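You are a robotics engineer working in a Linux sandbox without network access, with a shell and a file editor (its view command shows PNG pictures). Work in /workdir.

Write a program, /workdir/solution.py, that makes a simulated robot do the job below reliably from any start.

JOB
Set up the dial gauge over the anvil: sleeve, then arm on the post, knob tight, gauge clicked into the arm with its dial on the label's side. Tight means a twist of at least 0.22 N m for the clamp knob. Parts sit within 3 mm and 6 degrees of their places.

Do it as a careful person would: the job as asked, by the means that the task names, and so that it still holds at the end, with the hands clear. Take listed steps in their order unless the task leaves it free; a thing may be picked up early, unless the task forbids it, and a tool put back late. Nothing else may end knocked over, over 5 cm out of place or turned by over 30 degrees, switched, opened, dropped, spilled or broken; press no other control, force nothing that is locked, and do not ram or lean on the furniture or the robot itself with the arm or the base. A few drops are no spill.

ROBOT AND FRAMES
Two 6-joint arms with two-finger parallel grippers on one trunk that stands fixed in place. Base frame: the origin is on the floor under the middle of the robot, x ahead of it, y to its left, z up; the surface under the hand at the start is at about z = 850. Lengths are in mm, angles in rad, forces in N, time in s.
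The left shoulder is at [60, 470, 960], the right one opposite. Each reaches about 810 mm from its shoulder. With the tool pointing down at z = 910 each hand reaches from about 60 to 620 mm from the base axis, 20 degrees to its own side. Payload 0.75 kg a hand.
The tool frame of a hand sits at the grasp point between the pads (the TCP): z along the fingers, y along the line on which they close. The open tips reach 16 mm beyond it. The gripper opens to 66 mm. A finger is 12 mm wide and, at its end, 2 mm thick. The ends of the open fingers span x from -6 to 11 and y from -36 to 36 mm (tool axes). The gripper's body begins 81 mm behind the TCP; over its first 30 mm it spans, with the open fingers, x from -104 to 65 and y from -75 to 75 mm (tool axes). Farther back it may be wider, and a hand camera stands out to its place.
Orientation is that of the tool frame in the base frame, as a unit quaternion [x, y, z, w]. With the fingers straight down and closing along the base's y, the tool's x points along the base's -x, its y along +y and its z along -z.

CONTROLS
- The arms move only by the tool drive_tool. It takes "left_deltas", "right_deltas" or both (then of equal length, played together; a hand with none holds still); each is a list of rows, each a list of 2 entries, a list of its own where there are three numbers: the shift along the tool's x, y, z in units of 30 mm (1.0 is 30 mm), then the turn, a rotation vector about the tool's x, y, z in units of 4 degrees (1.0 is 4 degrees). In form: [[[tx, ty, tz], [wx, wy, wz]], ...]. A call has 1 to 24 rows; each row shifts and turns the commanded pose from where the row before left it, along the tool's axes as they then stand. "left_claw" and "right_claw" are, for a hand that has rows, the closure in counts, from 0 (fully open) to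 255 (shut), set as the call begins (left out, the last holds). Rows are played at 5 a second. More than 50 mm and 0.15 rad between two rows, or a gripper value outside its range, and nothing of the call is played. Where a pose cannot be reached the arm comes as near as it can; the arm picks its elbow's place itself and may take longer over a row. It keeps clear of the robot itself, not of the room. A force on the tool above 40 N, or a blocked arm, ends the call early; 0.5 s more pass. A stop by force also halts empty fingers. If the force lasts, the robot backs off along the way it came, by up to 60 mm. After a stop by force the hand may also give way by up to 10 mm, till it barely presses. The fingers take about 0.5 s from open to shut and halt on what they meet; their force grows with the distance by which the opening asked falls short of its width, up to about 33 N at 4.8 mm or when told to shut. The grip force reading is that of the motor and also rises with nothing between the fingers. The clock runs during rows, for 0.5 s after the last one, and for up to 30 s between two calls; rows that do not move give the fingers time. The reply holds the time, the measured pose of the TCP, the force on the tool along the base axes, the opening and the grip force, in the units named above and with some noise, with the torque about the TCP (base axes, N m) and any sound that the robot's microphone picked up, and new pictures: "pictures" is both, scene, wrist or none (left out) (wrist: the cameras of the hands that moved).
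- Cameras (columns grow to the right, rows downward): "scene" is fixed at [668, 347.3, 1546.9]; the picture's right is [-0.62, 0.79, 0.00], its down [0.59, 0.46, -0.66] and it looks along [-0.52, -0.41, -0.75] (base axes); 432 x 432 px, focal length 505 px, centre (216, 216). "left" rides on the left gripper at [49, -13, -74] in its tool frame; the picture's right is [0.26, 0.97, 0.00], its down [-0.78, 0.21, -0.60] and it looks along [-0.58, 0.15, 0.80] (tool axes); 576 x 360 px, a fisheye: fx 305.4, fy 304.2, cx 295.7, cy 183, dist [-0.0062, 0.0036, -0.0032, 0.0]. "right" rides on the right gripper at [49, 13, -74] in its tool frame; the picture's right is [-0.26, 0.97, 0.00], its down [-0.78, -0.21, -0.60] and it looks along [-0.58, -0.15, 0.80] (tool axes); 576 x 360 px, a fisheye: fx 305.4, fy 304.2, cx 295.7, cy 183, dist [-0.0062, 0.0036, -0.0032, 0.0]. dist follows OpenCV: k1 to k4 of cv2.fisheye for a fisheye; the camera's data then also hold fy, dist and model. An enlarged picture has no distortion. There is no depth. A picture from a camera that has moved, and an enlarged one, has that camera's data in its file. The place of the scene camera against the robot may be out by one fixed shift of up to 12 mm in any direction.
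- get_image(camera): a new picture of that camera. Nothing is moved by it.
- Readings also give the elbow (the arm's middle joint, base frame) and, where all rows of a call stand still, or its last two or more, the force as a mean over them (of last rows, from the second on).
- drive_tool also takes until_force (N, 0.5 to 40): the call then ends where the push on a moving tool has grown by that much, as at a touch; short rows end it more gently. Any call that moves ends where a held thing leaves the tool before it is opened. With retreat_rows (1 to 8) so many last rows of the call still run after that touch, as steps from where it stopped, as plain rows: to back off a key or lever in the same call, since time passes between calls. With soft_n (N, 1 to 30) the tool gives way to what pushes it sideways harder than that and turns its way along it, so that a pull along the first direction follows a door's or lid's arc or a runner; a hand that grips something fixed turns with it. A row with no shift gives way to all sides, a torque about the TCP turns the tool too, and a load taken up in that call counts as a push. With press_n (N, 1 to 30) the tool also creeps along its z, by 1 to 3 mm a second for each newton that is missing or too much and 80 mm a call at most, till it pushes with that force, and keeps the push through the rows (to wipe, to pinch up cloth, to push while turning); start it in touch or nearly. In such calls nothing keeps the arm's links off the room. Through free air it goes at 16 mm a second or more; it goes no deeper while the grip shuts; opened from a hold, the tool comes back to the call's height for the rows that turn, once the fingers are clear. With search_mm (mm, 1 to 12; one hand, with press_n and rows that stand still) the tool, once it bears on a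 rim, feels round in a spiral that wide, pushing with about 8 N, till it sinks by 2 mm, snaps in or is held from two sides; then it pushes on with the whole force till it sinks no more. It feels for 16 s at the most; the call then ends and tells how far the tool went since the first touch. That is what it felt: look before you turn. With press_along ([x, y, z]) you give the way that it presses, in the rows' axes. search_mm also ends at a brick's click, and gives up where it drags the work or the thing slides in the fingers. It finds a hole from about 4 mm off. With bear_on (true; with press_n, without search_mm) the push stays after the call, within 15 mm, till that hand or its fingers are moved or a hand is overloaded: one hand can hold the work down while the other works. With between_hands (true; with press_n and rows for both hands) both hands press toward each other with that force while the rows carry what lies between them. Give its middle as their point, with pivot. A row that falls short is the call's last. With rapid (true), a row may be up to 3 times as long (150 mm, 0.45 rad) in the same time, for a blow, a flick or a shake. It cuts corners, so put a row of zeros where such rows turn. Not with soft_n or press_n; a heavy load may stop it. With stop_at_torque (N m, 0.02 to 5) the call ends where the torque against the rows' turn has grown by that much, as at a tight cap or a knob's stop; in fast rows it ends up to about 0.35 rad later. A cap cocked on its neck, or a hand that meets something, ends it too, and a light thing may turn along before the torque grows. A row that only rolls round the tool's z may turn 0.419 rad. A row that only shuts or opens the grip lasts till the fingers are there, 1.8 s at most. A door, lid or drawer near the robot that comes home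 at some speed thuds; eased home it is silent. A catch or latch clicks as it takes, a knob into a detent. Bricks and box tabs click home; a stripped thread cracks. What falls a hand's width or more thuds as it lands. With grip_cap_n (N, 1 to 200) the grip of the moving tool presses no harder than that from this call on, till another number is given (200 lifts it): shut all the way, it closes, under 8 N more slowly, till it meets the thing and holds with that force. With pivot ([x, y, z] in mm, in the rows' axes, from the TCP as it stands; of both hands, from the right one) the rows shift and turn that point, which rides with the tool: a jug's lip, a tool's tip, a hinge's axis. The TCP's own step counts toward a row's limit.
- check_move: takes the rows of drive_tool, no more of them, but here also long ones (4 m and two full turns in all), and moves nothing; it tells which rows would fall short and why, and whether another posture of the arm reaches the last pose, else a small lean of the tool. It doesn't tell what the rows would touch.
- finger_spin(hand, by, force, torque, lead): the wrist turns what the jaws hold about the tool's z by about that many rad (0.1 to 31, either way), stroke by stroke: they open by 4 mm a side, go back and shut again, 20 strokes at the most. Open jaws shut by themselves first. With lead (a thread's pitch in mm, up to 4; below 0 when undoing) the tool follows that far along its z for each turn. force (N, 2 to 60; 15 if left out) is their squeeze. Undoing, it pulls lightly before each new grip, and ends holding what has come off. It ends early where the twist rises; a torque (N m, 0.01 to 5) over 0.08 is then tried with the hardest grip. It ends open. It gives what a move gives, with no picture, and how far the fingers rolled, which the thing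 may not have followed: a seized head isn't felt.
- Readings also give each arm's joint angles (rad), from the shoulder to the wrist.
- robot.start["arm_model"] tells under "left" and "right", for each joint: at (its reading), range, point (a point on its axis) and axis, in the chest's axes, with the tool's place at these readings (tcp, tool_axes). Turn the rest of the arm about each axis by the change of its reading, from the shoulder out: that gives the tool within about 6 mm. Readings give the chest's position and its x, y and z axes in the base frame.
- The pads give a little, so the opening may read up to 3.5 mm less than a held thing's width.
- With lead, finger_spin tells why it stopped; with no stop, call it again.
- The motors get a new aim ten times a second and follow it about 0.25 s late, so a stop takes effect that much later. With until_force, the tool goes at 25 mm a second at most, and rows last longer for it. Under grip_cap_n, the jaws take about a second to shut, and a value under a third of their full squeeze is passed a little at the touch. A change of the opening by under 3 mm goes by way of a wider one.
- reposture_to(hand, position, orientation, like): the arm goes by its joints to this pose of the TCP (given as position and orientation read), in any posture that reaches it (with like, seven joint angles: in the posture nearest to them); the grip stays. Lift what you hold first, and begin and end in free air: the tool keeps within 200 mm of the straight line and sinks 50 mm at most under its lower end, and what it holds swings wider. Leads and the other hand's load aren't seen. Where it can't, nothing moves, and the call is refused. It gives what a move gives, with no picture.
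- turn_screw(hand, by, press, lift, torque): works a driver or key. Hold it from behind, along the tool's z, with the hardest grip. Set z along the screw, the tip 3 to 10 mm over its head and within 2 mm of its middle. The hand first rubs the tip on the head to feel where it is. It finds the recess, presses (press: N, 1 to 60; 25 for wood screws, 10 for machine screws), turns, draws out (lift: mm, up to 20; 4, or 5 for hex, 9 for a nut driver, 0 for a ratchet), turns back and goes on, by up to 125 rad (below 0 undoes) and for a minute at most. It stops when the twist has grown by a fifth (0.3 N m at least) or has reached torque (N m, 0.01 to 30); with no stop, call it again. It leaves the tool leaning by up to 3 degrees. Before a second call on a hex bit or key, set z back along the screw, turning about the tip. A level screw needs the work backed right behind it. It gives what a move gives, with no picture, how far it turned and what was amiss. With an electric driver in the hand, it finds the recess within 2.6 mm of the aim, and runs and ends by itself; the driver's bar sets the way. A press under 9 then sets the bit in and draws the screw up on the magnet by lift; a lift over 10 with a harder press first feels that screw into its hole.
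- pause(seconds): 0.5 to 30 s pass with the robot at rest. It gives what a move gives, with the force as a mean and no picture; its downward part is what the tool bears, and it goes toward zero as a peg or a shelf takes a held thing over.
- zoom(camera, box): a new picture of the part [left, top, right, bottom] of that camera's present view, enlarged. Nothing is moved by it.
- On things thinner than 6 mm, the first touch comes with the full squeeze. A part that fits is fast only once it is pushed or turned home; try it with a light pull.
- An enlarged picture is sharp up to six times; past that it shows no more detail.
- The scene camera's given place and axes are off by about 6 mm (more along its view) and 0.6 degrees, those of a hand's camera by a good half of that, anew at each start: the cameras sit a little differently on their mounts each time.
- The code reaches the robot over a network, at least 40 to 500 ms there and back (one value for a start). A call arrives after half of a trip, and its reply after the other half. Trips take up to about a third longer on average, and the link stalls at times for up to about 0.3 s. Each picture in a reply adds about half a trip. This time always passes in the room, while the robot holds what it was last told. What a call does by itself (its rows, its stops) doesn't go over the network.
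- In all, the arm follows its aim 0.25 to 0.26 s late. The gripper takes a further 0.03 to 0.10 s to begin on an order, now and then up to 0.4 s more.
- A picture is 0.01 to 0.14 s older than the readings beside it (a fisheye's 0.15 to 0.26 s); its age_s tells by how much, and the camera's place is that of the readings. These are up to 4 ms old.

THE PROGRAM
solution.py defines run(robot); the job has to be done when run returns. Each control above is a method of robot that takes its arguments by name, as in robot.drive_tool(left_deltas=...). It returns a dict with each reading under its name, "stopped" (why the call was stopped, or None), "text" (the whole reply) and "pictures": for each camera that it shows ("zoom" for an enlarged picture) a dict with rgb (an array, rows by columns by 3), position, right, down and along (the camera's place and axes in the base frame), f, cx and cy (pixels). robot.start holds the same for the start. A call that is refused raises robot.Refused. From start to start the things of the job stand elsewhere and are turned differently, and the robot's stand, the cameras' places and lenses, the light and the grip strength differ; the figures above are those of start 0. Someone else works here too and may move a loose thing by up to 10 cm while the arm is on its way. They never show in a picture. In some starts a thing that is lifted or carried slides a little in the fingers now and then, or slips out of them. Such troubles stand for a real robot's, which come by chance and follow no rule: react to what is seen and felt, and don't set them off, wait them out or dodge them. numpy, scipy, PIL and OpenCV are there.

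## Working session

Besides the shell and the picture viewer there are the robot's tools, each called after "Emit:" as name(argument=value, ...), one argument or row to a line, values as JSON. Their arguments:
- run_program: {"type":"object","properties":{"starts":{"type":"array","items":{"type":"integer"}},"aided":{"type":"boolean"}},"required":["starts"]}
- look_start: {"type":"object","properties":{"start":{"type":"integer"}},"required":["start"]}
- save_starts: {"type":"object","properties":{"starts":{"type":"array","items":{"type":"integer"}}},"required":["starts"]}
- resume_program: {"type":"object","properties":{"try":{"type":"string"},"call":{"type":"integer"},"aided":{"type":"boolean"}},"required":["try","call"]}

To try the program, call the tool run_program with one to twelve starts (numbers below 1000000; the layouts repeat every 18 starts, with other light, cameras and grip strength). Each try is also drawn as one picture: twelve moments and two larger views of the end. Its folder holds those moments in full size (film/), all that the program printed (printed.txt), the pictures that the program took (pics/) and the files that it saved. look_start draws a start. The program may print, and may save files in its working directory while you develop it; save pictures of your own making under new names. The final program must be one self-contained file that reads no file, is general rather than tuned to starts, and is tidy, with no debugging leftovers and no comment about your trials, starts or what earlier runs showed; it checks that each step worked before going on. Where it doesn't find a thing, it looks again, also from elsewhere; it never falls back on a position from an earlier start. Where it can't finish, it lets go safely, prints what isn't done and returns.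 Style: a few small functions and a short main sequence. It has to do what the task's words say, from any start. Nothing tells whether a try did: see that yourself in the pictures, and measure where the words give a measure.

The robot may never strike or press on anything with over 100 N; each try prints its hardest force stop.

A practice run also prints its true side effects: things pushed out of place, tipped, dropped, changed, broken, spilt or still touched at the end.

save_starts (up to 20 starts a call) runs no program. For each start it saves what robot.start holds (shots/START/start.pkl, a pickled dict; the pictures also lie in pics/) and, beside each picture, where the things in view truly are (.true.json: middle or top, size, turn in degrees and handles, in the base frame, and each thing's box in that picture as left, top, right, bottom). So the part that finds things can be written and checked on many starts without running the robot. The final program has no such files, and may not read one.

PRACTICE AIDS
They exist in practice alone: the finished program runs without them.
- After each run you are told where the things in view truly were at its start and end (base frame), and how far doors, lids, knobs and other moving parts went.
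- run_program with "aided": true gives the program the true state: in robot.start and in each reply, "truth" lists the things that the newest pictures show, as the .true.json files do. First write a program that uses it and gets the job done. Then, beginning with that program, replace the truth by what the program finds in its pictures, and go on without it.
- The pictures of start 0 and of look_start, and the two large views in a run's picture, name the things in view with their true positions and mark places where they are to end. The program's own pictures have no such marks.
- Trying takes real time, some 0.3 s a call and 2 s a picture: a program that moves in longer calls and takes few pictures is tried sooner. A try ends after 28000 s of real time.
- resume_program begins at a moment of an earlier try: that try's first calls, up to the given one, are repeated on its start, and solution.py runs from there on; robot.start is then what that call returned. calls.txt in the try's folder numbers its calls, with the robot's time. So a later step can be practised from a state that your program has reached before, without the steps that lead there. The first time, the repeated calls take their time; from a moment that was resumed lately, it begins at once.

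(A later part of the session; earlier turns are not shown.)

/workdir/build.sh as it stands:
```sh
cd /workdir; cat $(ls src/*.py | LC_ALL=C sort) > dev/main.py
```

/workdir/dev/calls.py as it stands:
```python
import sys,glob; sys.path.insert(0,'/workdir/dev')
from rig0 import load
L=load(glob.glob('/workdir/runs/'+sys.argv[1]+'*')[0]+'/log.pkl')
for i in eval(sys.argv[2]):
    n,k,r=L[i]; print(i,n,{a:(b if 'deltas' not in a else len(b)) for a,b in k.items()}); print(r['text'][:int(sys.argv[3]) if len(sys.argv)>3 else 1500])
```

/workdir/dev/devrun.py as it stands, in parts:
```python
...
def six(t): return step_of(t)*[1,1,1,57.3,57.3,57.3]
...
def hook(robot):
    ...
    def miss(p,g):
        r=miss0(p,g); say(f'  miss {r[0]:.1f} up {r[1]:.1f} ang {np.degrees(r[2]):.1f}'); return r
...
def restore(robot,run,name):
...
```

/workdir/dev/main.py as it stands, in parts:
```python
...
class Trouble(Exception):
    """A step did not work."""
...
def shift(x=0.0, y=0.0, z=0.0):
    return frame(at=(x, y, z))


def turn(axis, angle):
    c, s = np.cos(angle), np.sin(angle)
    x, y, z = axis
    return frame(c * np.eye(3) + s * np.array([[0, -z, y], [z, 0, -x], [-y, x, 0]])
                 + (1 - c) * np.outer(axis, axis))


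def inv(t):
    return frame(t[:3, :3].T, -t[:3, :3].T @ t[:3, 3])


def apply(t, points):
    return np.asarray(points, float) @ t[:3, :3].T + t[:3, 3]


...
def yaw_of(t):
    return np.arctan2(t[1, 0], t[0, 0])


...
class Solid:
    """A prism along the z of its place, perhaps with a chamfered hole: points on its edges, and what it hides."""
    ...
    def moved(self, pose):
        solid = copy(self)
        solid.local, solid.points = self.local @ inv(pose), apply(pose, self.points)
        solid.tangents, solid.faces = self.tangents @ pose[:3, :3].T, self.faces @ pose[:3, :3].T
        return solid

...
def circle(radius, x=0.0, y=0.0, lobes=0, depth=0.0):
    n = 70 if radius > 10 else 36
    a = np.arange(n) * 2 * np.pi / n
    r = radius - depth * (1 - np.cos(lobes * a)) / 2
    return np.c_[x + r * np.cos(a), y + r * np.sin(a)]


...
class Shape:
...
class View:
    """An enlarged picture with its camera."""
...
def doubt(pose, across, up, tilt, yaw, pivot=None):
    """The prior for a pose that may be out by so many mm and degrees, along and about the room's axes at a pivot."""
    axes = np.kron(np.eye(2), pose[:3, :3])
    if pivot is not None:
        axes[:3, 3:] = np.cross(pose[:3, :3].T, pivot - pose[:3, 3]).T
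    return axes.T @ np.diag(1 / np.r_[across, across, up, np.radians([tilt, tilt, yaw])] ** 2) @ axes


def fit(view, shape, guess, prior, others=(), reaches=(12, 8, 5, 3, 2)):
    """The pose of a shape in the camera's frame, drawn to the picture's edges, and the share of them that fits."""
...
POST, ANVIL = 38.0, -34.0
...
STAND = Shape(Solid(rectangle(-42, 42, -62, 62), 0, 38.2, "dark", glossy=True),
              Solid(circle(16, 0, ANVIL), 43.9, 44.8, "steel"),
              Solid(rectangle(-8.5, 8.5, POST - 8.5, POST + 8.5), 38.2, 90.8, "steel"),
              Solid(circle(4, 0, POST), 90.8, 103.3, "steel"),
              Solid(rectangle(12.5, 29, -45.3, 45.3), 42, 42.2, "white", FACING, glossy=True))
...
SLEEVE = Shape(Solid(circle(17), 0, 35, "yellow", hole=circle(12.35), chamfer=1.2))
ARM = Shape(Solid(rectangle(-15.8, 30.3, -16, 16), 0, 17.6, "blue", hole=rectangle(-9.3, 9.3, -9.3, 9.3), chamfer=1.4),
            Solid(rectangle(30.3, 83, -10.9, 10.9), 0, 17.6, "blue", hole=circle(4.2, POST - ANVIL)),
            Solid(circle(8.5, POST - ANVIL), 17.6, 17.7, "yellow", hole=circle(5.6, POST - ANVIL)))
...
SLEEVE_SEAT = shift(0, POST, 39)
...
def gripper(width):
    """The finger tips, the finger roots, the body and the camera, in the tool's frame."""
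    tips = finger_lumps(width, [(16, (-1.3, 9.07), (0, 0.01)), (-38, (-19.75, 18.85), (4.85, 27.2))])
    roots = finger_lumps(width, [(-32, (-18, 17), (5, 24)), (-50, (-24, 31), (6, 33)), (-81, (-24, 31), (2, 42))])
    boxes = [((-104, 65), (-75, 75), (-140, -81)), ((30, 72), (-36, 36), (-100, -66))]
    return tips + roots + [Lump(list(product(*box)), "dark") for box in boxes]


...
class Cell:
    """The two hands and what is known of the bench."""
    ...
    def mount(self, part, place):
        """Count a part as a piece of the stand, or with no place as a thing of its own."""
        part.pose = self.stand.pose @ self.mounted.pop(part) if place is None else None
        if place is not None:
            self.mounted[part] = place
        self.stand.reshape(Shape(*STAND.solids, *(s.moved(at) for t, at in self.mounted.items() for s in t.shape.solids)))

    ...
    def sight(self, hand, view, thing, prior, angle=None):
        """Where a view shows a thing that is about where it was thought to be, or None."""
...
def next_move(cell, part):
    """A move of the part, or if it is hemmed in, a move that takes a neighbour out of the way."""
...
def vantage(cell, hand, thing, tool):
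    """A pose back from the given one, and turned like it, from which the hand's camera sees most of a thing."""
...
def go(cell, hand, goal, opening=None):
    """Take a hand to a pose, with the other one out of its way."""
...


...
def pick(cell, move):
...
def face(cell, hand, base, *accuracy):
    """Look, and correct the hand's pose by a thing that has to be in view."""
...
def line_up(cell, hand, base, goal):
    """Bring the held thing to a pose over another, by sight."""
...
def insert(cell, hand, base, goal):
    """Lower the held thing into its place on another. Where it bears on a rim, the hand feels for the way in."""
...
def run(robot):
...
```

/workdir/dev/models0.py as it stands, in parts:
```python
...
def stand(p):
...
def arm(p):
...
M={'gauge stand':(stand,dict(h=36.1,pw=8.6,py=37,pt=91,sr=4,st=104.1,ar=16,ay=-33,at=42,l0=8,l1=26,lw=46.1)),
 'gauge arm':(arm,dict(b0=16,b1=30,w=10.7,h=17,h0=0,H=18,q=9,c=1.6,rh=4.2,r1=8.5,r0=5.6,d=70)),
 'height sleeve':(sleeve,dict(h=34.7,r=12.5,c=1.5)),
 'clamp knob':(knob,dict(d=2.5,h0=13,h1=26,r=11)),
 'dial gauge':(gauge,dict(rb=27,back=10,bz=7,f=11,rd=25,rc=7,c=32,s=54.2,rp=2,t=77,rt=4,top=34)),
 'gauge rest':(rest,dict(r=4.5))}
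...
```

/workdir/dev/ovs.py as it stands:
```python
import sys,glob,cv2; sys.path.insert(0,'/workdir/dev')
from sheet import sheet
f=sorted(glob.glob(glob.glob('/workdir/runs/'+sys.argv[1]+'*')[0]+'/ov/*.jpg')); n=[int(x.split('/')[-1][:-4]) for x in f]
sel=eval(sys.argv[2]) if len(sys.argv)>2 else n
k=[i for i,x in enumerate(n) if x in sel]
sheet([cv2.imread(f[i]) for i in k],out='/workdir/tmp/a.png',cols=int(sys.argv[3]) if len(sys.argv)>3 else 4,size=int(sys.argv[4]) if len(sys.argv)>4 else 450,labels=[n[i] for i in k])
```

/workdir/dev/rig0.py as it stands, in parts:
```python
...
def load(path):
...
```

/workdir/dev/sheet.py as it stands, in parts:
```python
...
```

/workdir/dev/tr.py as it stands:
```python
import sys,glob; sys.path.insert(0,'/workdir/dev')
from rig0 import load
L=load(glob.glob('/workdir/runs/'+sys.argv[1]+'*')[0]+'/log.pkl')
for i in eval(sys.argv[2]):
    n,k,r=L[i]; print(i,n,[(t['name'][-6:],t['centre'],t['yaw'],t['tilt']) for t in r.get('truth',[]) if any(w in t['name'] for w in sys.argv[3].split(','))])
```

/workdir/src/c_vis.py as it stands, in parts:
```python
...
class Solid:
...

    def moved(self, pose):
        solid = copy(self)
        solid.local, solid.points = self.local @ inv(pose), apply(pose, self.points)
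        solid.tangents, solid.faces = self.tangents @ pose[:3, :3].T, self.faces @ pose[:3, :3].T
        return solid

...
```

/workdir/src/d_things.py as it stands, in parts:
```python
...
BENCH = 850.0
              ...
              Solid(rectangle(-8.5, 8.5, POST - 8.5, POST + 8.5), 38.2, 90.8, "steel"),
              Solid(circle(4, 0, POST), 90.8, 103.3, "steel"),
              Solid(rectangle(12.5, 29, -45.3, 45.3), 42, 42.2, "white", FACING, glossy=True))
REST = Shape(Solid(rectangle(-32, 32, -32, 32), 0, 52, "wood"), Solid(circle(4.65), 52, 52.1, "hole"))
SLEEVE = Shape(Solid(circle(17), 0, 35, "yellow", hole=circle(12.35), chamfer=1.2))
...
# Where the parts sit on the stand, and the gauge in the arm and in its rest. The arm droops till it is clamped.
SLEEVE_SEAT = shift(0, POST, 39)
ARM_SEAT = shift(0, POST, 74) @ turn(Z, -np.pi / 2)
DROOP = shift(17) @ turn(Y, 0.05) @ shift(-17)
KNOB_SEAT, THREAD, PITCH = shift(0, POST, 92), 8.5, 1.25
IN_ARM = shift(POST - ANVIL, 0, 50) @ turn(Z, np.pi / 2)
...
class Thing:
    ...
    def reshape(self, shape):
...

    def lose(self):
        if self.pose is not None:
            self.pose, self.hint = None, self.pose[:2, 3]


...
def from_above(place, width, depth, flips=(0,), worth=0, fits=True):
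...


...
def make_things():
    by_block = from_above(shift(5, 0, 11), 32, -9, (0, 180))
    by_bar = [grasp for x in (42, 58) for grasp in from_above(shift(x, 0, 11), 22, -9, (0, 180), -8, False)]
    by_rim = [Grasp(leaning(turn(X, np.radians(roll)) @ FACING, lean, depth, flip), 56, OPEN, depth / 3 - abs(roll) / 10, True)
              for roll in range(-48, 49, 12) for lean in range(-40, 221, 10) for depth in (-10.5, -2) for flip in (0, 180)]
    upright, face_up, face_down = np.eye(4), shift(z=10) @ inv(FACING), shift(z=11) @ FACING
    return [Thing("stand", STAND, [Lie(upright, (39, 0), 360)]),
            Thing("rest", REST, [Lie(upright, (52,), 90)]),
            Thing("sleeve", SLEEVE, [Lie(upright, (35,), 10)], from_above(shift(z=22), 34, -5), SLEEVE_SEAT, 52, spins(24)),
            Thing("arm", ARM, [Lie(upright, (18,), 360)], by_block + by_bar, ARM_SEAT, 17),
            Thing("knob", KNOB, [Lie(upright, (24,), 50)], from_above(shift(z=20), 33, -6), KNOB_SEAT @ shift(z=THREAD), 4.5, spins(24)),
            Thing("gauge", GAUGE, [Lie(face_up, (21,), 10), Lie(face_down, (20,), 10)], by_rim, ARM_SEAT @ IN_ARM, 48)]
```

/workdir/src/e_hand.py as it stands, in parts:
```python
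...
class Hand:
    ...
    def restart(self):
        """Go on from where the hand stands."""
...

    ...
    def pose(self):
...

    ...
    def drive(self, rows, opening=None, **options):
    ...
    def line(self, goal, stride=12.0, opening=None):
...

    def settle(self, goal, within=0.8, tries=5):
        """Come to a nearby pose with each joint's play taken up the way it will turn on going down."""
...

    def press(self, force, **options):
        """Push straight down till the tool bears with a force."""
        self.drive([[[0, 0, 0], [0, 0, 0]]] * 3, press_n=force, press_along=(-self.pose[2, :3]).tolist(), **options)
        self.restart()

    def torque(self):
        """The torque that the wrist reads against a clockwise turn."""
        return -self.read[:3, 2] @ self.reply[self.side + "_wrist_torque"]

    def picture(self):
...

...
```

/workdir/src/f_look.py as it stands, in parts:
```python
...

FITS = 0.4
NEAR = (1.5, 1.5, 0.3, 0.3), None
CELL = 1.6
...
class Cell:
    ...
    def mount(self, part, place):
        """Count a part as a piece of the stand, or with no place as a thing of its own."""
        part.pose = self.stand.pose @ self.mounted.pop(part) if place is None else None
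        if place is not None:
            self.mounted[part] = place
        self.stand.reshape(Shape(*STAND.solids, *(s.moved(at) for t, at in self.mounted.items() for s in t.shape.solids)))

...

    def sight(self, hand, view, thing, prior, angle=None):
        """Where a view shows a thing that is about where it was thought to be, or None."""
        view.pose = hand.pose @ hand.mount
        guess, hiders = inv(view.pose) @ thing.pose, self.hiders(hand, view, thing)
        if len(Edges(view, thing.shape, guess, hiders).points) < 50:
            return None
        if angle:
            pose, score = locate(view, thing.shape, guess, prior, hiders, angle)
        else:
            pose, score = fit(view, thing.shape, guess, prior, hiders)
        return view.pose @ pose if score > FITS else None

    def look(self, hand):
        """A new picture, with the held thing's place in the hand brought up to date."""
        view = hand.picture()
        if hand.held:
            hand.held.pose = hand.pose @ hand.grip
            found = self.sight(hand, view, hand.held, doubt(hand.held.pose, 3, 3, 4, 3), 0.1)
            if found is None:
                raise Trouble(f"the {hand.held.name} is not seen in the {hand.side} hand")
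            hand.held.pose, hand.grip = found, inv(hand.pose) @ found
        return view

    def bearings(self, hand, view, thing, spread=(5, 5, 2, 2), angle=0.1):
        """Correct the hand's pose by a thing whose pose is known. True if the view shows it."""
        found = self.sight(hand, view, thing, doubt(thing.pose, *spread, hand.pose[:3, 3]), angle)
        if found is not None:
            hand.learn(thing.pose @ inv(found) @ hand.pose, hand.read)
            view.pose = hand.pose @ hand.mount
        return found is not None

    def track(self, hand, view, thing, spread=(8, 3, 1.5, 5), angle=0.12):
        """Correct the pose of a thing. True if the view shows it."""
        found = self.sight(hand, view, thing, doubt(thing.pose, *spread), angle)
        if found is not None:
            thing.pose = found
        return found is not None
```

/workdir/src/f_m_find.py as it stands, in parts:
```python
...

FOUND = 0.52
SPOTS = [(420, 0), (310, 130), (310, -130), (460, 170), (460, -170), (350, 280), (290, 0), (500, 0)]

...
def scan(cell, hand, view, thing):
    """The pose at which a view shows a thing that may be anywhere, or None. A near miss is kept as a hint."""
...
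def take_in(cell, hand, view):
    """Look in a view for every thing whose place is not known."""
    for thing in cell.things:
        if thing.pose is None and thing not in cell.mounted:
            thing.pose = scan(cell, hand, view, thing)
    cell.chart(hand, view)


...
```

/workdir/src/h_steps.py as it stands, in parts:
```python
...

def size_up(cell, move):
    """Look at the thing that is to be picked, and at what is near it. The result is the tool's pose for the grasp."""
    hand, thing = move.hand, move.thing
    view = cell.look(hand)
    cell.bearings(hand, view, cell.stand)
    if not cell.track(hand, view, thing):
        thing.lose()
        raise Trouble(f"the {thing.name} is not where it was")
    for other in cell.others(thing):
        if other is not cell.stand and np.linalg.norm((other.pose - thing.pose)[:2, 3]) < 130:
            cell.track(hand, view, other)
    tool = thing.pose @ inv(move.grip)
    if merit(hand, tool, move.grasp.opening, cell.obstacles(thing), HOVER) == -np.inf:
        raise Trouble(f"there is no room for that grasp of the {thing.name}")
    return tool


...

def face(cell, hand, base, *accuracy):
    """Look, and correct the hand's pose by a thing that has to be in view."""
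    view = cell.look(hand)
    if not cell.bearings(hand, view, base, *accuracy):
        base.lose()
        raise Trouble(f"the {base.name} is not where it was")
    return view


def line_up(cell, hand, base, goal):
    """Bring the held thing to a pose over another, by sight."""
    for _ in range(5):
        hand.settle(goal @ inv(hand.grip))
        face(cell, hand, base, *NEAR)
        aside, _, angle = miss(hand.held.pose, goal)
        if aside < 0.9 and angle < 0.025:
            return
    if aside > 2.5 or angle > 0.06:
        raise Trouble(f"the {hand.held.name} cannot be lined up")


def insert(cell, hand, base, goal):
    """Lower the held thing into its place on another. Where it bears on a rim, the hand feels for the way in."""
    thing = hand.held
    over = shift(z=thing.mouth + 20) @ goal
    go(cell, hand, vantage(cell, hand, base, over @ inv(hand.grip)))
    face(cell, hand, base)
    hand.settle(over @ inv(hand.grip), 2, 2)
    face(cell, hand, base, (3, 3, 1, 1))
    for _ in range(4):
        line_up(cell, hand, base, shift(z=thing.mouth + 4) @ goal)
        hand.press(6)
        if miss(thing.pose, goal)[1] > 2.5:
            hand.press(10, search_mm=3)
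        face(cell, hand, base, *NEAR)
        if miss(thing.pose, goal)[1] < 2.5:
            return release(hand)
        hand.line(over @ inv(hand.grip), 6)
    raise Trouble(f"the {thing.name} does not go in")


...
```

View /workdir/tmp/a.png

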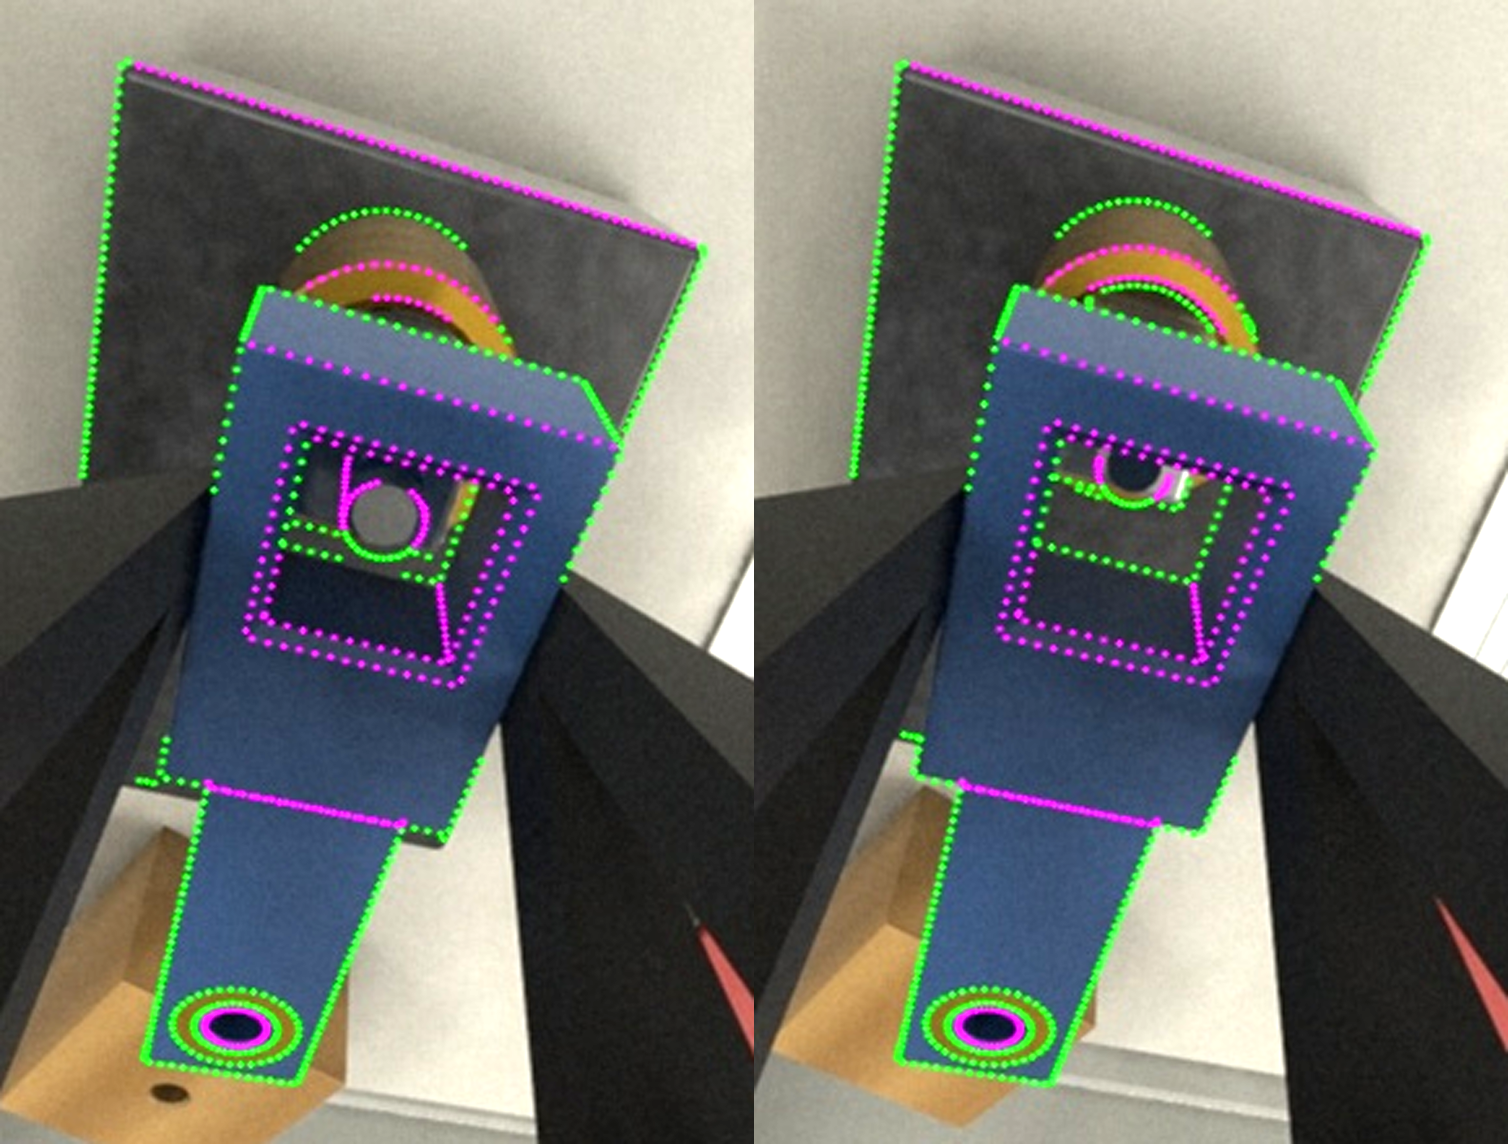

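```bash
cd /workdir && cat > dev/ed.py <<'E'
import os; os.chdir('/workdir')
def sub(path, old, new):
    s=open(path).read(); assert s.count(old)==1,(path,old,s.count(old)); open(path,'w').write(s.replace(old,new))
def between(path, a, b, new):
    s=open(path).read(); i=s.index(a); j=s.index(b,i) if b else len(s); open(path,'w').write(s[:i]+new+s[j:])
E
cat > dev/replay.py <<'E'
"""replay a run's log through its code version to dump the fits: python3 dev/replay.py RUN"""
import sys,glob,pickle,os; sys.path.insert(0,'/workdir/dev')
from rig0 import load
import main as M
folder=glob.glob('/workdir/runs/'+sys.argv[1]+'*')[0]; L=load(folder+'/log.pkl')
class End(Exception): pass
class R:
    start=L[0][2]; n=0; Refused=End
    def __getattr__(s,name):
        def call(**k):
            R.n+=1
            if R.n>=len(L) or L[R.n][0]!=name or R.n>int(sys.argv[2]): raise End
            return L[R.n][2]
        return call
D=[]; sight=M.Cell.sight
def sight2(self,hand,view,thing,*a):
    r=sight(self,hand,view,thing,*a)
    D.append(dict(n=R.n,thing=thing.name,pose=None if r is None else M.inv(view.pose)@r,mount=hand.mount,width=hand.width,cam=view.pose,tool=hand.pose,held=hand.held and hand.held.name,mounted={t.name:p for t,p in self.mounted.items()},poses={t.name:t.pose for t in self.things})); return r
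M.Cell.sight=sight2
try: M.run(R())
except End: pass
pickle.dump(D,open(folder+'/fits.pkl','wb')); print(len(D),R.n)
E
export OMP_NUM_THREADS=1 OPENBLAS_NUM_THREADS=1; python3 dev/replay.py 023_start7 83
cat > dev/stud.py <<'E'
import sys,pickle; sys.path.insert(0,'/workdir/dev')
from devrun import *
from rig0 import load
L=load('runs/023_start7/log.pkl'); D=pickle.load(open('runs/023_start7/fits.pkl','rb'))
def trial(n,disc,sleeve):
    d=[x for x in D if x['n']==n and x['thing']=='stand'][0]; v=View(L[n][2]['pictures']['zoom']); P=d['pose']
    held=[x for x in D if x['n']==n and x['thing']==d['held']]
    H=[(Shape(*gripper(round(d['width']))[:4]),inv(d['mount']))]
    if held: H.append(({'arm':ARM,'sleeve':SLEEVE}[d['held']],held[0]['pose']))
    sol=list(STAND.solids)+([Solid(circle(disc,0,POST),104.9,105,'steel')] if disc else [])
    if 'sleeve' in d['mounted']:
        if sleeve: sol+=[s.moved(SLEEVE_SEAT) for s in SLEEVE.solids]
        else: H.append((SLEEVE,P@SLEEVE_SEAT))
    for k in range(3): P,s=fit(v,Shape(*sol),P,doubt(d['cam']@P,1.5,1.5,.3,.3,d['tool'][:3,3]),H)
    return P,s,(inv(P)@held[0]['pose'] if held else None),v,Shape(*sol),H
np.set_printoptions(precision=2)
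for n in (36,39,42,68,72,76,79):
    print(n,[(t['centre'],t['tilt']) for t in L[n][2]['truth'] if t['name']==('gauge arm' if n>50 else 'height sleeve')])
    for disc,sl in ((0,1),(3,1),(3,0)):
        P,s,rel,*_=trial(n,disc,sl); c=apply(rel,(33.5,0,9) if n>50 else (0,0,17.5))+(405,15,850)
        print('   ',disc,sl,f'{s:.2f}',c,np.degrees(rel[:2,2]))
E
python3 dev/stud.py
```

```text
Trying again: the arm is not seen in the left hand.
33 84
36 [([404.0, 55.0, 984.0], 1)]
    0 1 0.88 [403.20  54.18 983.69] [-0.11  0.20]
    3 1 0.88 [403.28  54.20 983.68] [-0.06  0.21]
    3 0 0.88 [403.28  54.20 983.68] [-0.06  0.21]
39 [([405.0, 53.0, 964.0], 1)]
    0 1 0.86 [404.61  52.71 963.98] [-0.10  0.32]
    3 1 0.87 [404.57  52.72 963.98] [-0.12  0.32]
    3 0 0.87 [404.57  52.72 963.98] [-0.12  0.32]
42 [([405.0, 52.0, 908.0], 0)]
    0 1 0.64 [405.07  54.00 906.60] [-0.38 -0.59]
    3 1 0.61 [404.99  54.00 906.63] [-0.50 -0.58]
    3 0 0.61 [404.99  54.00 906.63] [-0.50 -0.58]
68 [([406.0, 19.0, 968.0], 1)]
    0 1 0.80 [405.02  20.78 969.03] [0.24 0.67]
    3 1 0.74 [405.09  20.70 969.06] [0.28 0.60]
    3 0 0.83 [405.10  20.74 969.15] [0.27 0.65]
72 [([405.0, 17.0, 953.0], 1)]
    0 1 0.69 [404.88  17.98 954.38] [-0.38 -0.05]
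    3 1 0.67 [405.11  17.83 954.38] [-0.21 -0.19]
    3 0 0.81 [405.24  17.38 954.07] [-0.07 -0.56]
76 [([405.0, 16.0, 954.0], 1)]
    0 1 0.74 [404.93  17.56 954.83] [ 0.13 -0.32]
    3 1 0.72 [405.03  17.57 954.85] [ 0.19 -0.33]
    3 0 0.83 [405.07  17.35 954.69] [ 0.24 -0.52]
79 [([405.0, 17.0, 952.0], 1)]
    0 1 0.71 [404.83  19.05 953.16] [0.50 0.03]
    3 1 0.63 [404.88  19.15 953.19] [0.51 0.10]
    3 0 0.81 [405.12  18.18 953.25] [ 0.66 -0.77]
```

```bash
cd /workdir && python3 - <<'E'
import sys; sys.path.insert(0,'/workdir/dev')
from ed import *
sub('src/d_things.py','''              Solid(circle(4, 0, POST), 90.8, 103.3, "steel"),
''','''              Solid(circle(4, 0, POST), 90.8, 103.3, "steel"),
              Solid(circle(3, 0, POST), 104.9, 105, "steel"),
''')
sub('src/d_things.py','from_above(shift(5, 0, 11), 32, -9, (0, 180))','from_above(shift(-2, 0, 11), 32, -8, (0, 180))')
sub('src/c_vis.py','''    def moved(self, pose):
        solid = copy(self)''','''    def moved(self, pose, edged=True):
        """The solid at another place. Without edges it only hides what is behind it."""
        solid = copy(self)''')
sub('src/c_vis.py','self.faces @ pose[:3, :3].T\n','edged * self.faces @ pose[:3, :3].T\n')
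sub('src/f_look.py','''        """Count a part as a piece of the stand, or with no place as a thing of its own."""''','''        """Count a part as a piece of the stand, or with no place as a thing of its own. The loose sleeve is no guide."""''')
sub('src/f_look.py','''        self.stand.reshape(Shape(*STAND.solids, *(s.moved(at) for t, at in self.mounted.items() for s in t.shape.solids)))''','''        added = [s.moved(at, t is not self.sleeve) for t, at in self.mounted.items() for s in t.shape.solids]
        self.stand.reshape(Shape(*STAND.solids, *added))''')
between('src/f_look.py','''    def look(self''','''    def bearings''','''    def look(self, hand):
        """A new picture, with the held thing's place in the hand brought up to date. It may have swung between the pads."""
        view, thing = hand.picture(), hand.held
        if thing is None:
            return view
        for swing in (0, 12, -12, 24, -24, 36, -36):
            thing.pose = hand.pose @ shift(3, 0, 8) @ turn(Y, np.radians(swing)) @ shift(-3, 0, -8) @ hand.grip
            if self.track(hand, view, thing, (3, 3, 4, 3), 0.1, FOUND):
                hand.grip = inv(hand.pose) @ thing.pose
                return view
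        thing.pose = hand.pose @ hand.grip
        raise Trouble(f"the {thing.name} is not seen in the {hand.side} hand")

''')
sub('src/f_look.py','def sight(self, hand, view, thing, prior, angle=None):','def sight(self, hand, view, thing, prior, angle, least=FITS):')
sub('src/f_look.py','if score > FITS else None','if score > least else None')
sub('src/f_look.py','angle=0.12):','angle=0.12, least=FITS):')
sub('src/f_look.py','doubt(thing.pose, *spread), angle)','doubt(thing.pose, *spread), angle, least)')
sub('src/f_look.py','FITS = 0.4\n','FITS, FOUND = 0.4, 0.52\n')
sub('src/f_m_find.py','FOUND = 0.52\n','')
sub('src/e_hand.py','''self.drive([[[0, 0, 0], [0, 0, 0]]] * 3, press_n''','''self.drive([[[0, 0, 0], [0, 0, 0]]] * 8, press_n''')
E
sh build.sh; cat > solution.py <<'E'
import sys; sys.path.insert(0,'/workdir/dev')
import devrun
from devrun import *
def run(robot):
    robot=hook(robot); cell=restore(robot,'023_start7','fit_partarm'); arm=cell.arm
    m=M.next_move(cell,arm); M.pick(cell,m); h=m.hand; goal=m.goal; over=shift(z=37)@goal
    go(cell,h,vantage(cell,h,cell.stand,over@inv(h.grip))); face(cell,h,cell.stand); h.settle(over@inv(h.grip),2,2); face(cell,h,cell.stand,(3,3,1,1))
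    tr=lambda:f"{TRUTH['arm']['centre']} {TRUTH['arm']['tilt']} {TRUTH['arm']['yaw']} st {TRUTH['stand']['centre'][:2]}"
    for dx,dy in [(0,0),(0,-1.5),(0,1.5),(1.5,0),(0,-2.5),(0,2.5),(-1.5,-1.5),(0,0)]:
        M.line_up(cell,h,cell.stand,shift(dx,dy,21)@goal); a=tr(); g0=h.grip; t0=h.reply['t']
        h.press(8,search_mm=3); b=tr(); txt=h.reply['stopped'][:80]; t1=h.reply['t']
        face(cell,h,cell.stand,*NEAR)
        print(dx,dy,'|',a,'|',b,f'{t1-t0:.0f}s',np.round(miss(arm.pose,goal),2),six(h.grip@inv(g0))[3:],txt[28:])
        h.line(shift(z=25)@h.pose,6); face(cell,h,cell.stand)
E
```

```text
(no output)
```

Emit:
resume_program(
  try="023_start7",
  call=46,
  aided=true,
)

```text
start 7: the program crashed; ended at 117 s after 4 calls; force stops 0; side effects: none; picture: runs/024_start7/film.png
truly, at the start (base frame, mm): height sleeve middle [354.0, 181.0, 867.0], turned -174.0 degrees; gauge arm middle [297.0, 1.0, 859.0], turned 87.0 degrees; clamp knob middle [284.0, -133.0, 863.0], turned 158.0 degrees; dial gauge middle [266.0, 93.0, 860.0], turned 108.0 degrees; gauge rest middle [402.0, -134.0, 876.0], turned -114.0 degrees; gauge stand middle [405.0, 15.0, 902.0], turned -90.0 degrees; parts scale tare button middle [514.0, 145.0, 869.0], slid to -0.0 (shut 0.0, open 2.0); lot card middle [535.0, 35.0, 851.0], turned -86.0 degrees; ink pad middle [600.0, -100.0, 858.0], turned -90.0 degrees; parts scale middle [600.0, 200.0, 859.0], turned -90.0 degrees; gap gauge middle [550.0, 348.0, 882.0], turned -82.0 degrees; granite surface plate middle [550.0, 380.0, 865.0], turned -90.0 degrees
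truly, at the end (base frame, mm): height sleeve middle [405.0, 52.0, 907.0], turned 62.0 degrees; gauge arm middle [297.0, 1.0, 859.0], turned 87.0 degrees; clamp knob middle [284.0, -133.0, 863.0], turned 158.0 degrees; dial gauge middle [266.0, 93.0, 860.0], turned 108.0 degrees; gauge stand middle [405.0, 15.0, 902.0], turned -90.0 degrees; gauge rest middle [402.0, -134.0, 876.0], turned -114.0 degrees; lot card middle [535.0, 35.0, 851.0], turned -86.0 degrees; parts scale tare button middle [514.0, 145.0, 869.0], slid to -0.0 (shut 0.0, open 2.0); ink pad middle [600.0, -100.0, 858.0], turned -90.0 degrees; parts scale middle [600.0, 200.0, 859.0], turned -90.0 degrees; sponge middle [700.0, 30.0, 866.0]; rubber stamp middle [730.0, -110.0, 889.0], turned -90.0 degrees
truly, parts that move: parts scale tare button slides from 0 (shut) to 2 (open) mm: -0 at the start, -0 to -0 on the way, -0 at the end
Traceback (most recent call last):
  File "solution.py", line 6, in run
    m=M.next_move(cell,arm); M.pick(cell,m); h=m.hand; goal=m.goal; over=shift(z=37)@goal
                             ~~~~~~^^^^^^^^
  File "/workdir/dev/devrun.py", line 70, in g
    try: r=f(*a,**k)
           ~^^^^^^^^
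  File "/workdir/dev/main.py", line 1080, in pick
    hand.settle(shift(z=26) @ size_up(cell, move), 1.5, 3)
                              ~~~~~~~^^^^^^^^^^^^
  File "/workdir/dev/main.py", line 1073, in size_up
    raise Trouble(f"there is no room for that grasp of the {thing.name}")
main.Trouble: there is no room for that grasp of the arm
```

```bash
cd /workdir && python3 - <<'E'
import sys; sys.path.insert(0,'/workdir/dev')
from ed import *
sub('src/d_things.py','''    def lose(self):''','''    def put(self, pose):
        """Take this pose, set flat on the bench if it is nearly so."""
        self.pose = pose
        for lie in self.lies:
            foot = pose @ inv(lie.pose)
            if foot[2, 2] > np.cos(0.09) and abs(foot[2, 3] - BENCH) < 9:
                self.pose = shift(*foot[:2, 3], BENCH) @ turn(Z, yaw_of(foot)) @ lie.pose

    def lose(self):''')
sub('src/f_look.py','''        if found is not None:
            thing.pose = found
''','''        if found is not None:
            thing.put(found)
''')
sub('src/f_m_find.py','''            thing.pose = scan(cell, hand, view, thing)
''','''            found = scan(cell, hand, view, thing)
            if found is not None:
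                thing.put(found)
''')
sub('src/h_steps.py','''    if not cell.track(hand, view, thing):
        thing.lose()''','''    if not (cell.track(hand, view, thing) and cell.bearings(hand, view, thing)):
        thing.lose()''')
sub('src/h_steps.py','''    hand.settle(shift(z=26) @ size_up(cell, move), 1.5, 3)
    if not cell.track(hand, cell.look(hand), thing, (3, 2, 1.5, 3)):
        raise Trouble(f"the {thing.name} is not seen between the fingers")
    tool = thing.pose @ inv(move.grip)
''','''    tool = size_up(cell, move)
    hand.settle(shift(z=26) @ tool, 1.5, 3)
    face(cell, hand, thing, (3, 2, 1, 2))
''')
s=open('src/h_steps.py').read()
i=s.index('def face'); j=s.index('def line_up'); f=s[i:j]; s=s[:i]+s[j:]; k=s.index('def size_up'); s=s[:k]+f+s[k:]
open('src/h_steps.py','w').write(s)
E
sh build.sh; sed -i 's/arm=cell.arm$/arm=cell.arm; [t.put(t.pose) for t in cell.things if t.pose is not None]/' solution.py
```

```text
(no output)
```

Emit:
resume_program(
  try="023_start7",
  call=46,
  aided=true,
)

```text
start 7: the program crashed; ended at 225 s after 51 calls; force stops 0; side effects: gauge arm is still touched; picture: runs/025_start7/film.png
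truly, at the start (base frame, mm): height sleeve middle [354.0, 181.0, 867.0], turned -174.0 degrees; gauge arm middle [297.0, 1.0, 859.0], turned 87.0 degrees; clamp knob middle [284.0, -133.0, 863.0], turned 158.0 degrees; dial gauge middle [266.0, 93.0, 860.0], turned 108.0 degrees; gauge rest middle [402.0, -134.0, 876.0], turned -114.0 degrees; gauge stand middle [405.0, 15.0, 902.0], turned -90.0 degrees; parts scale tare button middle [514.0, 145.0, 869.0], slid to -0.0 (shut 0.0, open 2.0); lot card middle [535.0, 35.0, 851.0], turned -86.0 degrees; ink pad middle [600.0, -100.0, 858.0], turned -90.0 degrees; parts scale middle [600.0, 200.0, 859.0], turned -90.0 degrees; gap gauge middle [550.0, 348.0, 882.0], turned -82.0 degrees; granite surface plate middle [550.0, 380.0, 865.0], turned -90.0 degrees
truly, at the end (base frame, mm): height sleeve middle [405.0, 53.0, 907.0], turned 62.0 degrees; gauge arm middle [406.0, 19.0, 934.0], turned -89.0 degrees; clamp knob middle [284.0, -133.0, 863.0], turned 158.0 degrees; dial gauge middle [266.0, 93.0, 860.0], turned 108.0 degrees; gauge stand middle [406.0, 15.0, 902.0], turned -89.0 degrees; lot card middle [535.0, 35.0, 851.0], turned -86.0 degrees; parts scale tare button middle [514.0, 145.0, 869.0], slid to -0.0 (shut 0.0, open 2.0); gauge rest middle [402.0, -134.0, 876.0], turned -114.0 degrees; ink pad middle [600.0, -100.0, 858.0], turned -90.0 degrees; parts scale middle [600.0, 200.0, 859.0], turned -90.0 degrees; sponge middle [700.0, 30.0, 866.0]; rubber stamp middle [730.0, -110.0, 889.0], turned -90.0 degrees
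truly, parts that move: parts scale tare button slides from 0 (shut) to 2 (open) mm: -0 at the start, -0 to -0 on the way, -0 at the end
0 0 | [406.0, 19.0, 955.0] 1 -90.0 st [405.0, 15.0] | [404.0, 19.0, 934.0] 0 -91.0 st [405.0, 15.0] 11s [0.4 1.5 0.0] [ 0.2  0.8 -0.1] : it sank and bears again, or is held from two sides
0 -1.5 | [405.0, 17.0, 954.0] 0 -90.0 st [405.0, 15.0] | [405.0, 19.0, 934.0] 1 -91.0 st [405.0, 15.0] 12s [0.1 1.8 0.0] [ 0.3  1.4 -0.0] : it sank and bears again, or is held from two sides
Traceback (most recent call last):
  File "solution.py", line 11, in run
    h.press(8,search_mm=3); b=tr(); txt=h.reply['stopped'][:80]; t1=h.reply['t']
                                        ~~~~~~~~~~~~~~~~~~^^^^^
TypeError: 'NoneType' object is not subscriptable
```

```bash
cd /workdir && tail -42 runs/025_start7/out.txt | cut -c1-250; python3 dev/calls.py 025_start7 '[-1]' | tail -5 | cut -c1-400
```

```text
[73]   see l stand 0.83 259 [-1.2 -0.2  0.0 -0.1 -0.5  0.2] 
[74]    drive l 5  [406.7  57.2 964.2] err [ 1.0  0.8 -5.8] F [-9.8 11.9 -4.7] tq -0.02 w 31.1  
[75]   see l arm 0.76 456 [-0.0 -0.0 -0.0  0.0  0.0  0.0] 
[75]   see l stand 0.83 194 [-0.2  0.3 -0.3  0.1 -0.2 -0.0] 
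[75] LINE_UP left stand
[76]    drive l 1  [407.5  54.7 961.0] err [ 1.3 -0.4 -3.6] F [-1.1  1.7  2.9] tq -0.12 w 31.1  
[77]    drive l 6  [407.8  55.4 960.7] err [ 1.6  0.3 -3.9] F [  9.9 -11.5   0.3] tq 0.08 w 31.1  
[78]    drive l 6  [406.6  54.6 964.8] err [ 0.4 -0.5  0.2] F [ 12.0 -12.7   1.6] tq 0.07 w 31.1  
[79]   see l arm 0.76 461 [-0.0 -0.0  0.0  0.1 -0.2  0.0] 
[79]   see l stand 0.79 189 [ 0.2 -0.2  0.2  0.0  0.0 -0.0] 
[79]   miss 1.4 up 0.3 ang 0.2
[80]    drive l 6  [406.0  54.3 963.8] err [-0.3 -0.8 -0.7] F [ 11.9 -13.0   1.3] tq 0.07 w 31.1  
[81]    drive l 6  [406.2  55.2 964.2] err [-0.1  0.1 -0.3] F [ 11.1 -12.9   1.0] tq 0.04 w 31.1  
[82]   see l arm 0.76 459 [ 0.0 -0.0  0.0  0.0  0.1 -0.0] 
[82]   see l stand 0.80 190 [-0.0 -0.0 -0.0 -0.0 -0.0  0.0] 
[82]   miss 0.9 up -0.4 ang 0.3
[83]    drive l 6  [406.7  55.1 963.9] err [ 0.5 -0.1 -0.6] F [ 10.2 -12.7   2.2] tq 0.08 w 31.1  
[84]   see l arm 0.75 459 [-0.0 -0.0 -0.2 -0.1 -0.1  0.0] 
[84]   see l stand 0.81 192 [-0.0 -0.1 -0.0  0.0 -0.0  0.0] 
[84]   miss 1.1 up -0.8 ang 0.3
[85]    drive l 6  [405.9  54.5 963.8] err [-0.4 -0.6 -0.8] F [ 10.0 -10.5   1.5] tq 0.04 w 31.1  
[86]   see l arm 0.75 460 [ 0.0  0.0  0.2  0.1  0.2 -0.0] 
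[86]   see l stand 0.81 189 [ 0.1  0.2  0.0  0.0  0.0 -0.0] 
[86]   miss 1.8 up -0.7 ang 0.3
[87]    drive l 6  [405.7  55.0 964.6] err [-0.5 -0.1  0.1] F [ 11.3 -13.1   0.4] tq 0.08 w 31.1  
[88]   see l arm 0.75 461 [-0.0  0.0 -0.1 -0.1  0.0  0.0] 
[88]   see l stand 0.81 189 [-0.1 -0.1 -0.0 -0.0 -0.0  0.0] 
[88]   miss 1.1 up 0.0 ang 0.4
[89]    drive l 8 {'press_n': 8, 'search_mm': 3} [406.1  57.6 945.3] err [ 0.0 -0.0  0.0] F [-6.2  6.4 -2.8] tq 0.04 w 31.1 stopped in row 8 (left hand): it sank and bears again, or is held from two sides; the commanded pose is now the measured one t
[90]   see l arm 0.78 417 [ 0.1 -0.2  0.1  1.4  0.4  0.1] 
[90]   see l stand 0.85 259 [ 0.2 -0.1  0.2 -0.1  0.0  0.1] 
[91]    drive l 5  [405.6  58.1 965.0] err [-0.1  1.5 -5.3] F [-8.9 10.6 -5.1] tq -0.05 w 31.1  
[92]   see l arm 0.74 456 [ 0.0 -0.1 -0.2 -0.0 -0.1 -0.0] 
[92]   see l stand 0.79 191 [ 0.1 -0.1 -1.0  0.4  0.3 -0.0] 
[92] LINE_UP left stand
[93]    drive l 1  [406.8  58.1 962.0] err [ 0.6 -0.3 -2.7] F [-4.2  5.3 -1.4] tq 0.07 w 31.1  
[94]    drive l 6  [407.1  57.9 959.9] err [ 0.9 -0.5 -4.8] F [ 2.9 -2.1  3.0] tq 0.09 w 31.1  
[95]    drive l 6  [406.2  58.5 963.1] err [-0.0  0.1 -1.6] F [ 1.5 -1.7  2.3] tq 0.06 w 31.1  
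[96]   see l arm 0.76 456 [-0.0  0.1  0.2  0.1  0.0  0.0] 
[96]   see l stand 0.79 204 [ 0.2 -0.3  0.6 -0.1 -0.3 -0.0] 
[96]   miss 0.6 up -2.1 ang 0.6
[97]    drive l 8 {'press_n': 8, 'search_mm': 3} [407.1  58.2 944.7] err [  1.1  -0.5 -19.4] F [-8.9  9.9  6.4] tq -0.11 w 31.1  the left tool went since the first touch: [0.7, 0.5, -0.6]
right_elbow: [-34.8, -518.1, 1246.9]
left joints allow a turn about the tool's z of: [2.269, -3.665]
the left tool went since the first touch: [0.7, 0.5, -0.6]
chest position: [-0.0, 0.1, 959.9]
chest axes: [[1.0, 0.0, 0.0002], [0.0, 1.0, 0.0], [-0.0002, 0.0, 1.0]]
```

```bash
cd /workdir && python3 - <<'E'
import sys; sys.path.insert(0,'/workdir/dev')
from ed import *
sub('src/d_things.py','shift(0, POST, 39)','shift(0, POST, 40)')
sub('src/d_things.py','shift(0, POST, 74)','shift(0, POST, 75)')
sub('src/d_things.py','shift(0, POST, 92)','shift(0, POST, 93)')
sub('src/d_things.py','SLEEVE_SEAT, 52','SLEEVE_SEAT, 51')
sub('src/d_things.py','ARM_SEAT, 17','ARM_SEAT, 16')
between('src/e_hand.py','    def press','    def torque','''    def press(self, force, way=10, **options):
        """Go straight down, at least so far if nothing is met, and bear with a force."""
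        rows = [[[0, 0, 0], [0, 0, 0]]] * min(24, int(way / 3) + 5)
        self.drive(rows, press_n=force, press_along=(-self.pose[2, :3]).tolist(), **options)
        self.restart()

''')
sub('src/h_steps.py','hand.press(6)','hand.press(4, thing.mouth + 4)')
sub('src/h_steps.py','hand.press(10, search_mm=3)','hand.press(8, search_mm=3)')
E
sh build.sh; cat > solution.py <<'E'
import sys; sys.path.insert(0,'/workdir/dev')
import devrun
from devrun import *
def run(robot):
    robot=hook(robot); cell=restore(robot,'023_start7','fit_partarm'); arm=cell.arm; [t.put(t.pose) for t in cell.things if t.pose is not None]
    arm.seat=ARM_SEAT; cell.mount(cell.sleeve,SLEEVE_SEAT)
    m=M.next_move(cell,arm); M.pick(cell,m); h=m.hand; goal=m.goal; over=shift(z=37)@goal
    go(cell,h,vantage(cell,h,cell.stand,over@inv(h.grip))); face(cell,h,cell.stand); h.settle(over@inv(h.grip),2,2); face(cell,h,cell.stand,(3,3,1,1))
    tr=lambda:f"{TRUTH['arm']['centre'][:2]} {TRUTH['arm']['centre'][2]-934:.0f} t{TRUTH['arm']['tilt']}".replace('.0','')
    for dx,dy in [(0,0),(0,-1.5),(0,1.5),(1.5,0),(0,-2.5),(0,2.5),(-1.5,-1.5),(0,0),(-2.5,0),(0,0)]:
        M.line_up(cell,h,cell.stand,shift(dx,dy,20)@goal); a=tr(); g0=h.grip
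        h.press(4,20); a+=' | '+tr(); t0=h.reply['t']
        if miss(arm.pose,goal)[1]>2.5: h.press(8,search_mm=3); a+=' | '+tr()+f" {h.reply['t']-t0:.0f}s "+str(h.reply['stopped'])[29:60]
        face(cell,h,cell.stand,*NEAR)
        print(dx,dy,'|',a,np.round(miss(arm.pose,goal)[1],1),six(h.grip@inv(g0))[4].round(1),TRUTH['stand']['centre'][:2])
        h.line(shift(z=25)@h.pose,6); face(cell,h,cell.stand)
E
```

```text
(no output)
```

Emit:
resume_program(
  try="023_start7",
  call=46,
  aided=true,
)

```text
start 7: the program crashed; ended at 261 s after 81 calls; force stops 0; side effects: gauge sleeve is still touched; gauge arm is still touched; picture: runs/026_start7/film.png
truly, at the start (base frame, mm): height sleeve middle [354.0, 181.0, 867.0], turned -174.0 degrees; gauge arm middle [297.0, 1.0, 859.0], turned 87.0 degrees; clamp knob middle [284.0, -133.0, 863.0], turned 158.0 degrees; dial gauge middle [266.0, 93.0, 860.0], turned 108.0 degrees; gauge rest middle [402.0, -134.0, 876.0], turned -114.0 degrees; gauge stand middle [405.0, 15.0, 902.0], turned -90.0 degrees; parts scale tare button middle [514.0, 145.0, 869.0], slid to -0.0 (shut 0.0, open 2.0); lot card middle [535.0, 35.0, 851.0], turned -86.0 degrees; ink pad middle [600.0, -100.0, 858.0], turned -90.0 degrees; parts scale middle [600.0, 200.0, 859.0], turned -90.0 degrees; gap gauge middle [550.0, 348.0, 882.0], turned -82.0 degrees; granite surface plate middle [550.0, 380.0, 865.0], turned -90.0 degrees
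truly, at the end (base frame, mm): height sleeve middle [405.0, 52.0, 907.0], turned 62.0 degrees; gauge arm middle [405.0, 19.0, 935.0], turned -90.0 degrees; clamp knob middle [284.0, -133.0, 863.0], turned 158.0 degrees; dial gauge middle [266.0, 93.0, 860.0], turned 108.0 degrees; gauge stand middle [405.0, 15.0, 902.0], turned -90.0 degrees; lot card middle [535.0, 35.0, 851.0], turned -86.0 degrees; parts scale tare button middle [514.0, 145.0, 869.0], slid to -0.0 (shut 0.0, open 2.0); gauge rest middle [402.0, -134.0, 876.0], turned -114.0 degrees; ink pad middle [600.0, -100.0, 858.0], turned -90.0 degrees; parts scale middle [600.0, 200.0, 859.0], turned -90.0 degrees; sponge middle [700.0, 30.0, 866.0]; rubber stamp middle [730.0, -110.0, 889.0], turned -90.0 degrees
truly, parts that move: parts scale tare button slides from 0 (shut) to 2 (open) mm: -0 at the start, -0 to -0 on the way, -0 at the end
0 0 | [405, 19] 20 t1 | [405, 19] 0 t1 0.6 0.0 [405.0, 15.0]
0 -1.5 | [405, 17] 21 t1 | [404, 17] 16 t1 | [406, 19] 0 t2 10s  it sank and bears again, or is 1.3 2.0 [405.0, 15.0]
0 1.5 | [405, 20] 19 t0 | [405, 19] 1 t0 0.9 0.0 [405.0, 15.0]
Traceback (most recent call last):
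  File "solution.py", line 14, in run
    face(cell,h,cell.stand,*NEAR)
    ~~~~^^^^^^^^^^^^^^^^^^^^^^^^^
  File "/workdir/dev/main.py", line 1073, in face
    view = cell.look(hand)
  File "/workdir/dev/main.py", line 746, in look
    raise Trouble(f"the {thing.name} is not seen in the {hand.side} hand")
main.Trouble: the arm is not seen in the left hand
```

```bash
cd /workdir && tail -24 runs/026_start7/out.txt | cut -c1-250; python3 dev/tr.py 026_start7 'range(-5,0)' 'gauge arm,stand';  python3 dev/ovs.py 026_start7 'n[-2:]' 2 600
```

```text
[115]   see l stand 0.75 198 [ 0.7 -0.7 -1.2 -0.1 -0.1  0.0] 
[115]   miss 1.9 up -1.4 ang 0.7
[116]    drive l 6  [407.8  54.9 962.9] err [ 0.0 -0.4  2.0] F [ 0.6 -1.1  1.6] tq 0.04 w 31.1  
[117]    drive l 6  [407.2  55.3 961.4] err [-0.6  0.0  0.5] F [ 1.7 -0.8  2.3] tq 0.02 w 31.1  
[118]   see l arm 0.75 457 [ 0.0 -0.2 -0.2 -0.0 -0.4  0.0] 
[118]   see l stand 0.77 189 [-0.7  0.5  1.0  0.1  0.1 -0.0] 
[118]   miss 1.6 up -0.0 ang 0.6
[119]    drive l 6  [407.1  56.1 961.6] err [-0.7  0.5 -0.3] F [ 1.7 -2.2  2.5] tq 0.08 w 31.1  
[120]    drive l 6  [406.3  55.8 961.0] err [-1.5  0.2 -0.9] F [-0.9  1.4  0.4] tq 0.02 w 31.1  
[121]    drive l 6  [410.0  54.4 963.4] err [ 2.2 -1.2  1.5] F [ 1.6 -1.6  3.2] tq 0.08 w 31.1  
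[122]    drive l 6  [408.7  56.4 962.9] err [0.9 0.8 1.0] F [ 0.9 -0.2  0.9] tq 0.07 w 31.1  
[123]    drive l 6  [408.2  55.9 959.8] err [ 0.4  0.3 -2.1] F [ 2.9 -2.9  1.7] tq 0.06 w 31.1  
[124]   see l arm 0.68 456 [-0.0  0.1  0.3  0.1  0.5  0.1] 
[124]   see l stand 0.69 198 [-0.0  0.1  0.2 -0.1  0.0 -0.0] 
[124]   miss 0.3 up -0.2 ang 0.6
[125]    drive l 11 {'press_n': 4} [407.8  55.3 956.3] err [ 0.1 -0.4 -6.2] F [ 3.8 -3.1 13.5] tq 0.07 w 31.1  
[126]    drive l 8 {'press_n': 8, 'search_mm': 3} [406.3  57.0 942.6] err [ 0.0  0.0 -0.0] F [-3.5  4.7 -1.6] tq -0.01 w 31.4 stopped in row 8 (left hand): it sank and bears again, or is held from two sides; the commanded pose is now the measured one
[127]   see l arm 0.46 461 [-0.3  0.1  1.3 -0.3  0.4  0.3] REJECTED
[127]   see l arm 0.46 426 [ -0.4   2.0   1.5 -11.1  -1.0   0.3] REJECTED
[127]   see l arm 0.29 454 [-0.2 -3.4 -0.3  5.2  1.8  0.3] REJECTED
[127]   see l arm 0.18 398 [-0.5 -0.1 -1.2  1.7  0.2 -1.0] REJECTED
[127]   see l arm 0.21 457 [-0.3 -6.1  0.1  5.6  2.7  0.0] REJECTED
[127]   see l arm 0.26 176 [ 7.4  1.4 -2.7  5.4 -0.2 -0.9] REJECTED
[127]   see l arm 0.19 379 [ 1.1 -7.3  2.9 -0.5 -1.7 -0.6] REJECTED
-5 drive_tool [('ge arm', [407.0, 19.0, 953.0], -90.0, 0), (' stand', [405.0, 15.0, 902.0], -90.0, 0)]
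-4 zoom [('ge arm', [407.0, 18.0, 953.0], -90.0, 0), (' stand', [405.0, 15.0, 902.0], -90.0, 0)]
-3 drive_tool [('ge arm', [406.0, 18.0, 949.0], -90.0, 0), (' stand', [405.0, 15.0, 902.0], -90.0, 0)]
-2 drive_tool [('ge arm', [405.0, 19.0, 935.0], -90.0, 2), (' stand', [405.0, 15.0, 902.0], -90.0, 0)]
-1 zoom [('ge arm', [405.0, 19.0, 935.0], -90.0, 2), (' stand', [405.0, 15.0, 902.0], -90.0, 0)]
```

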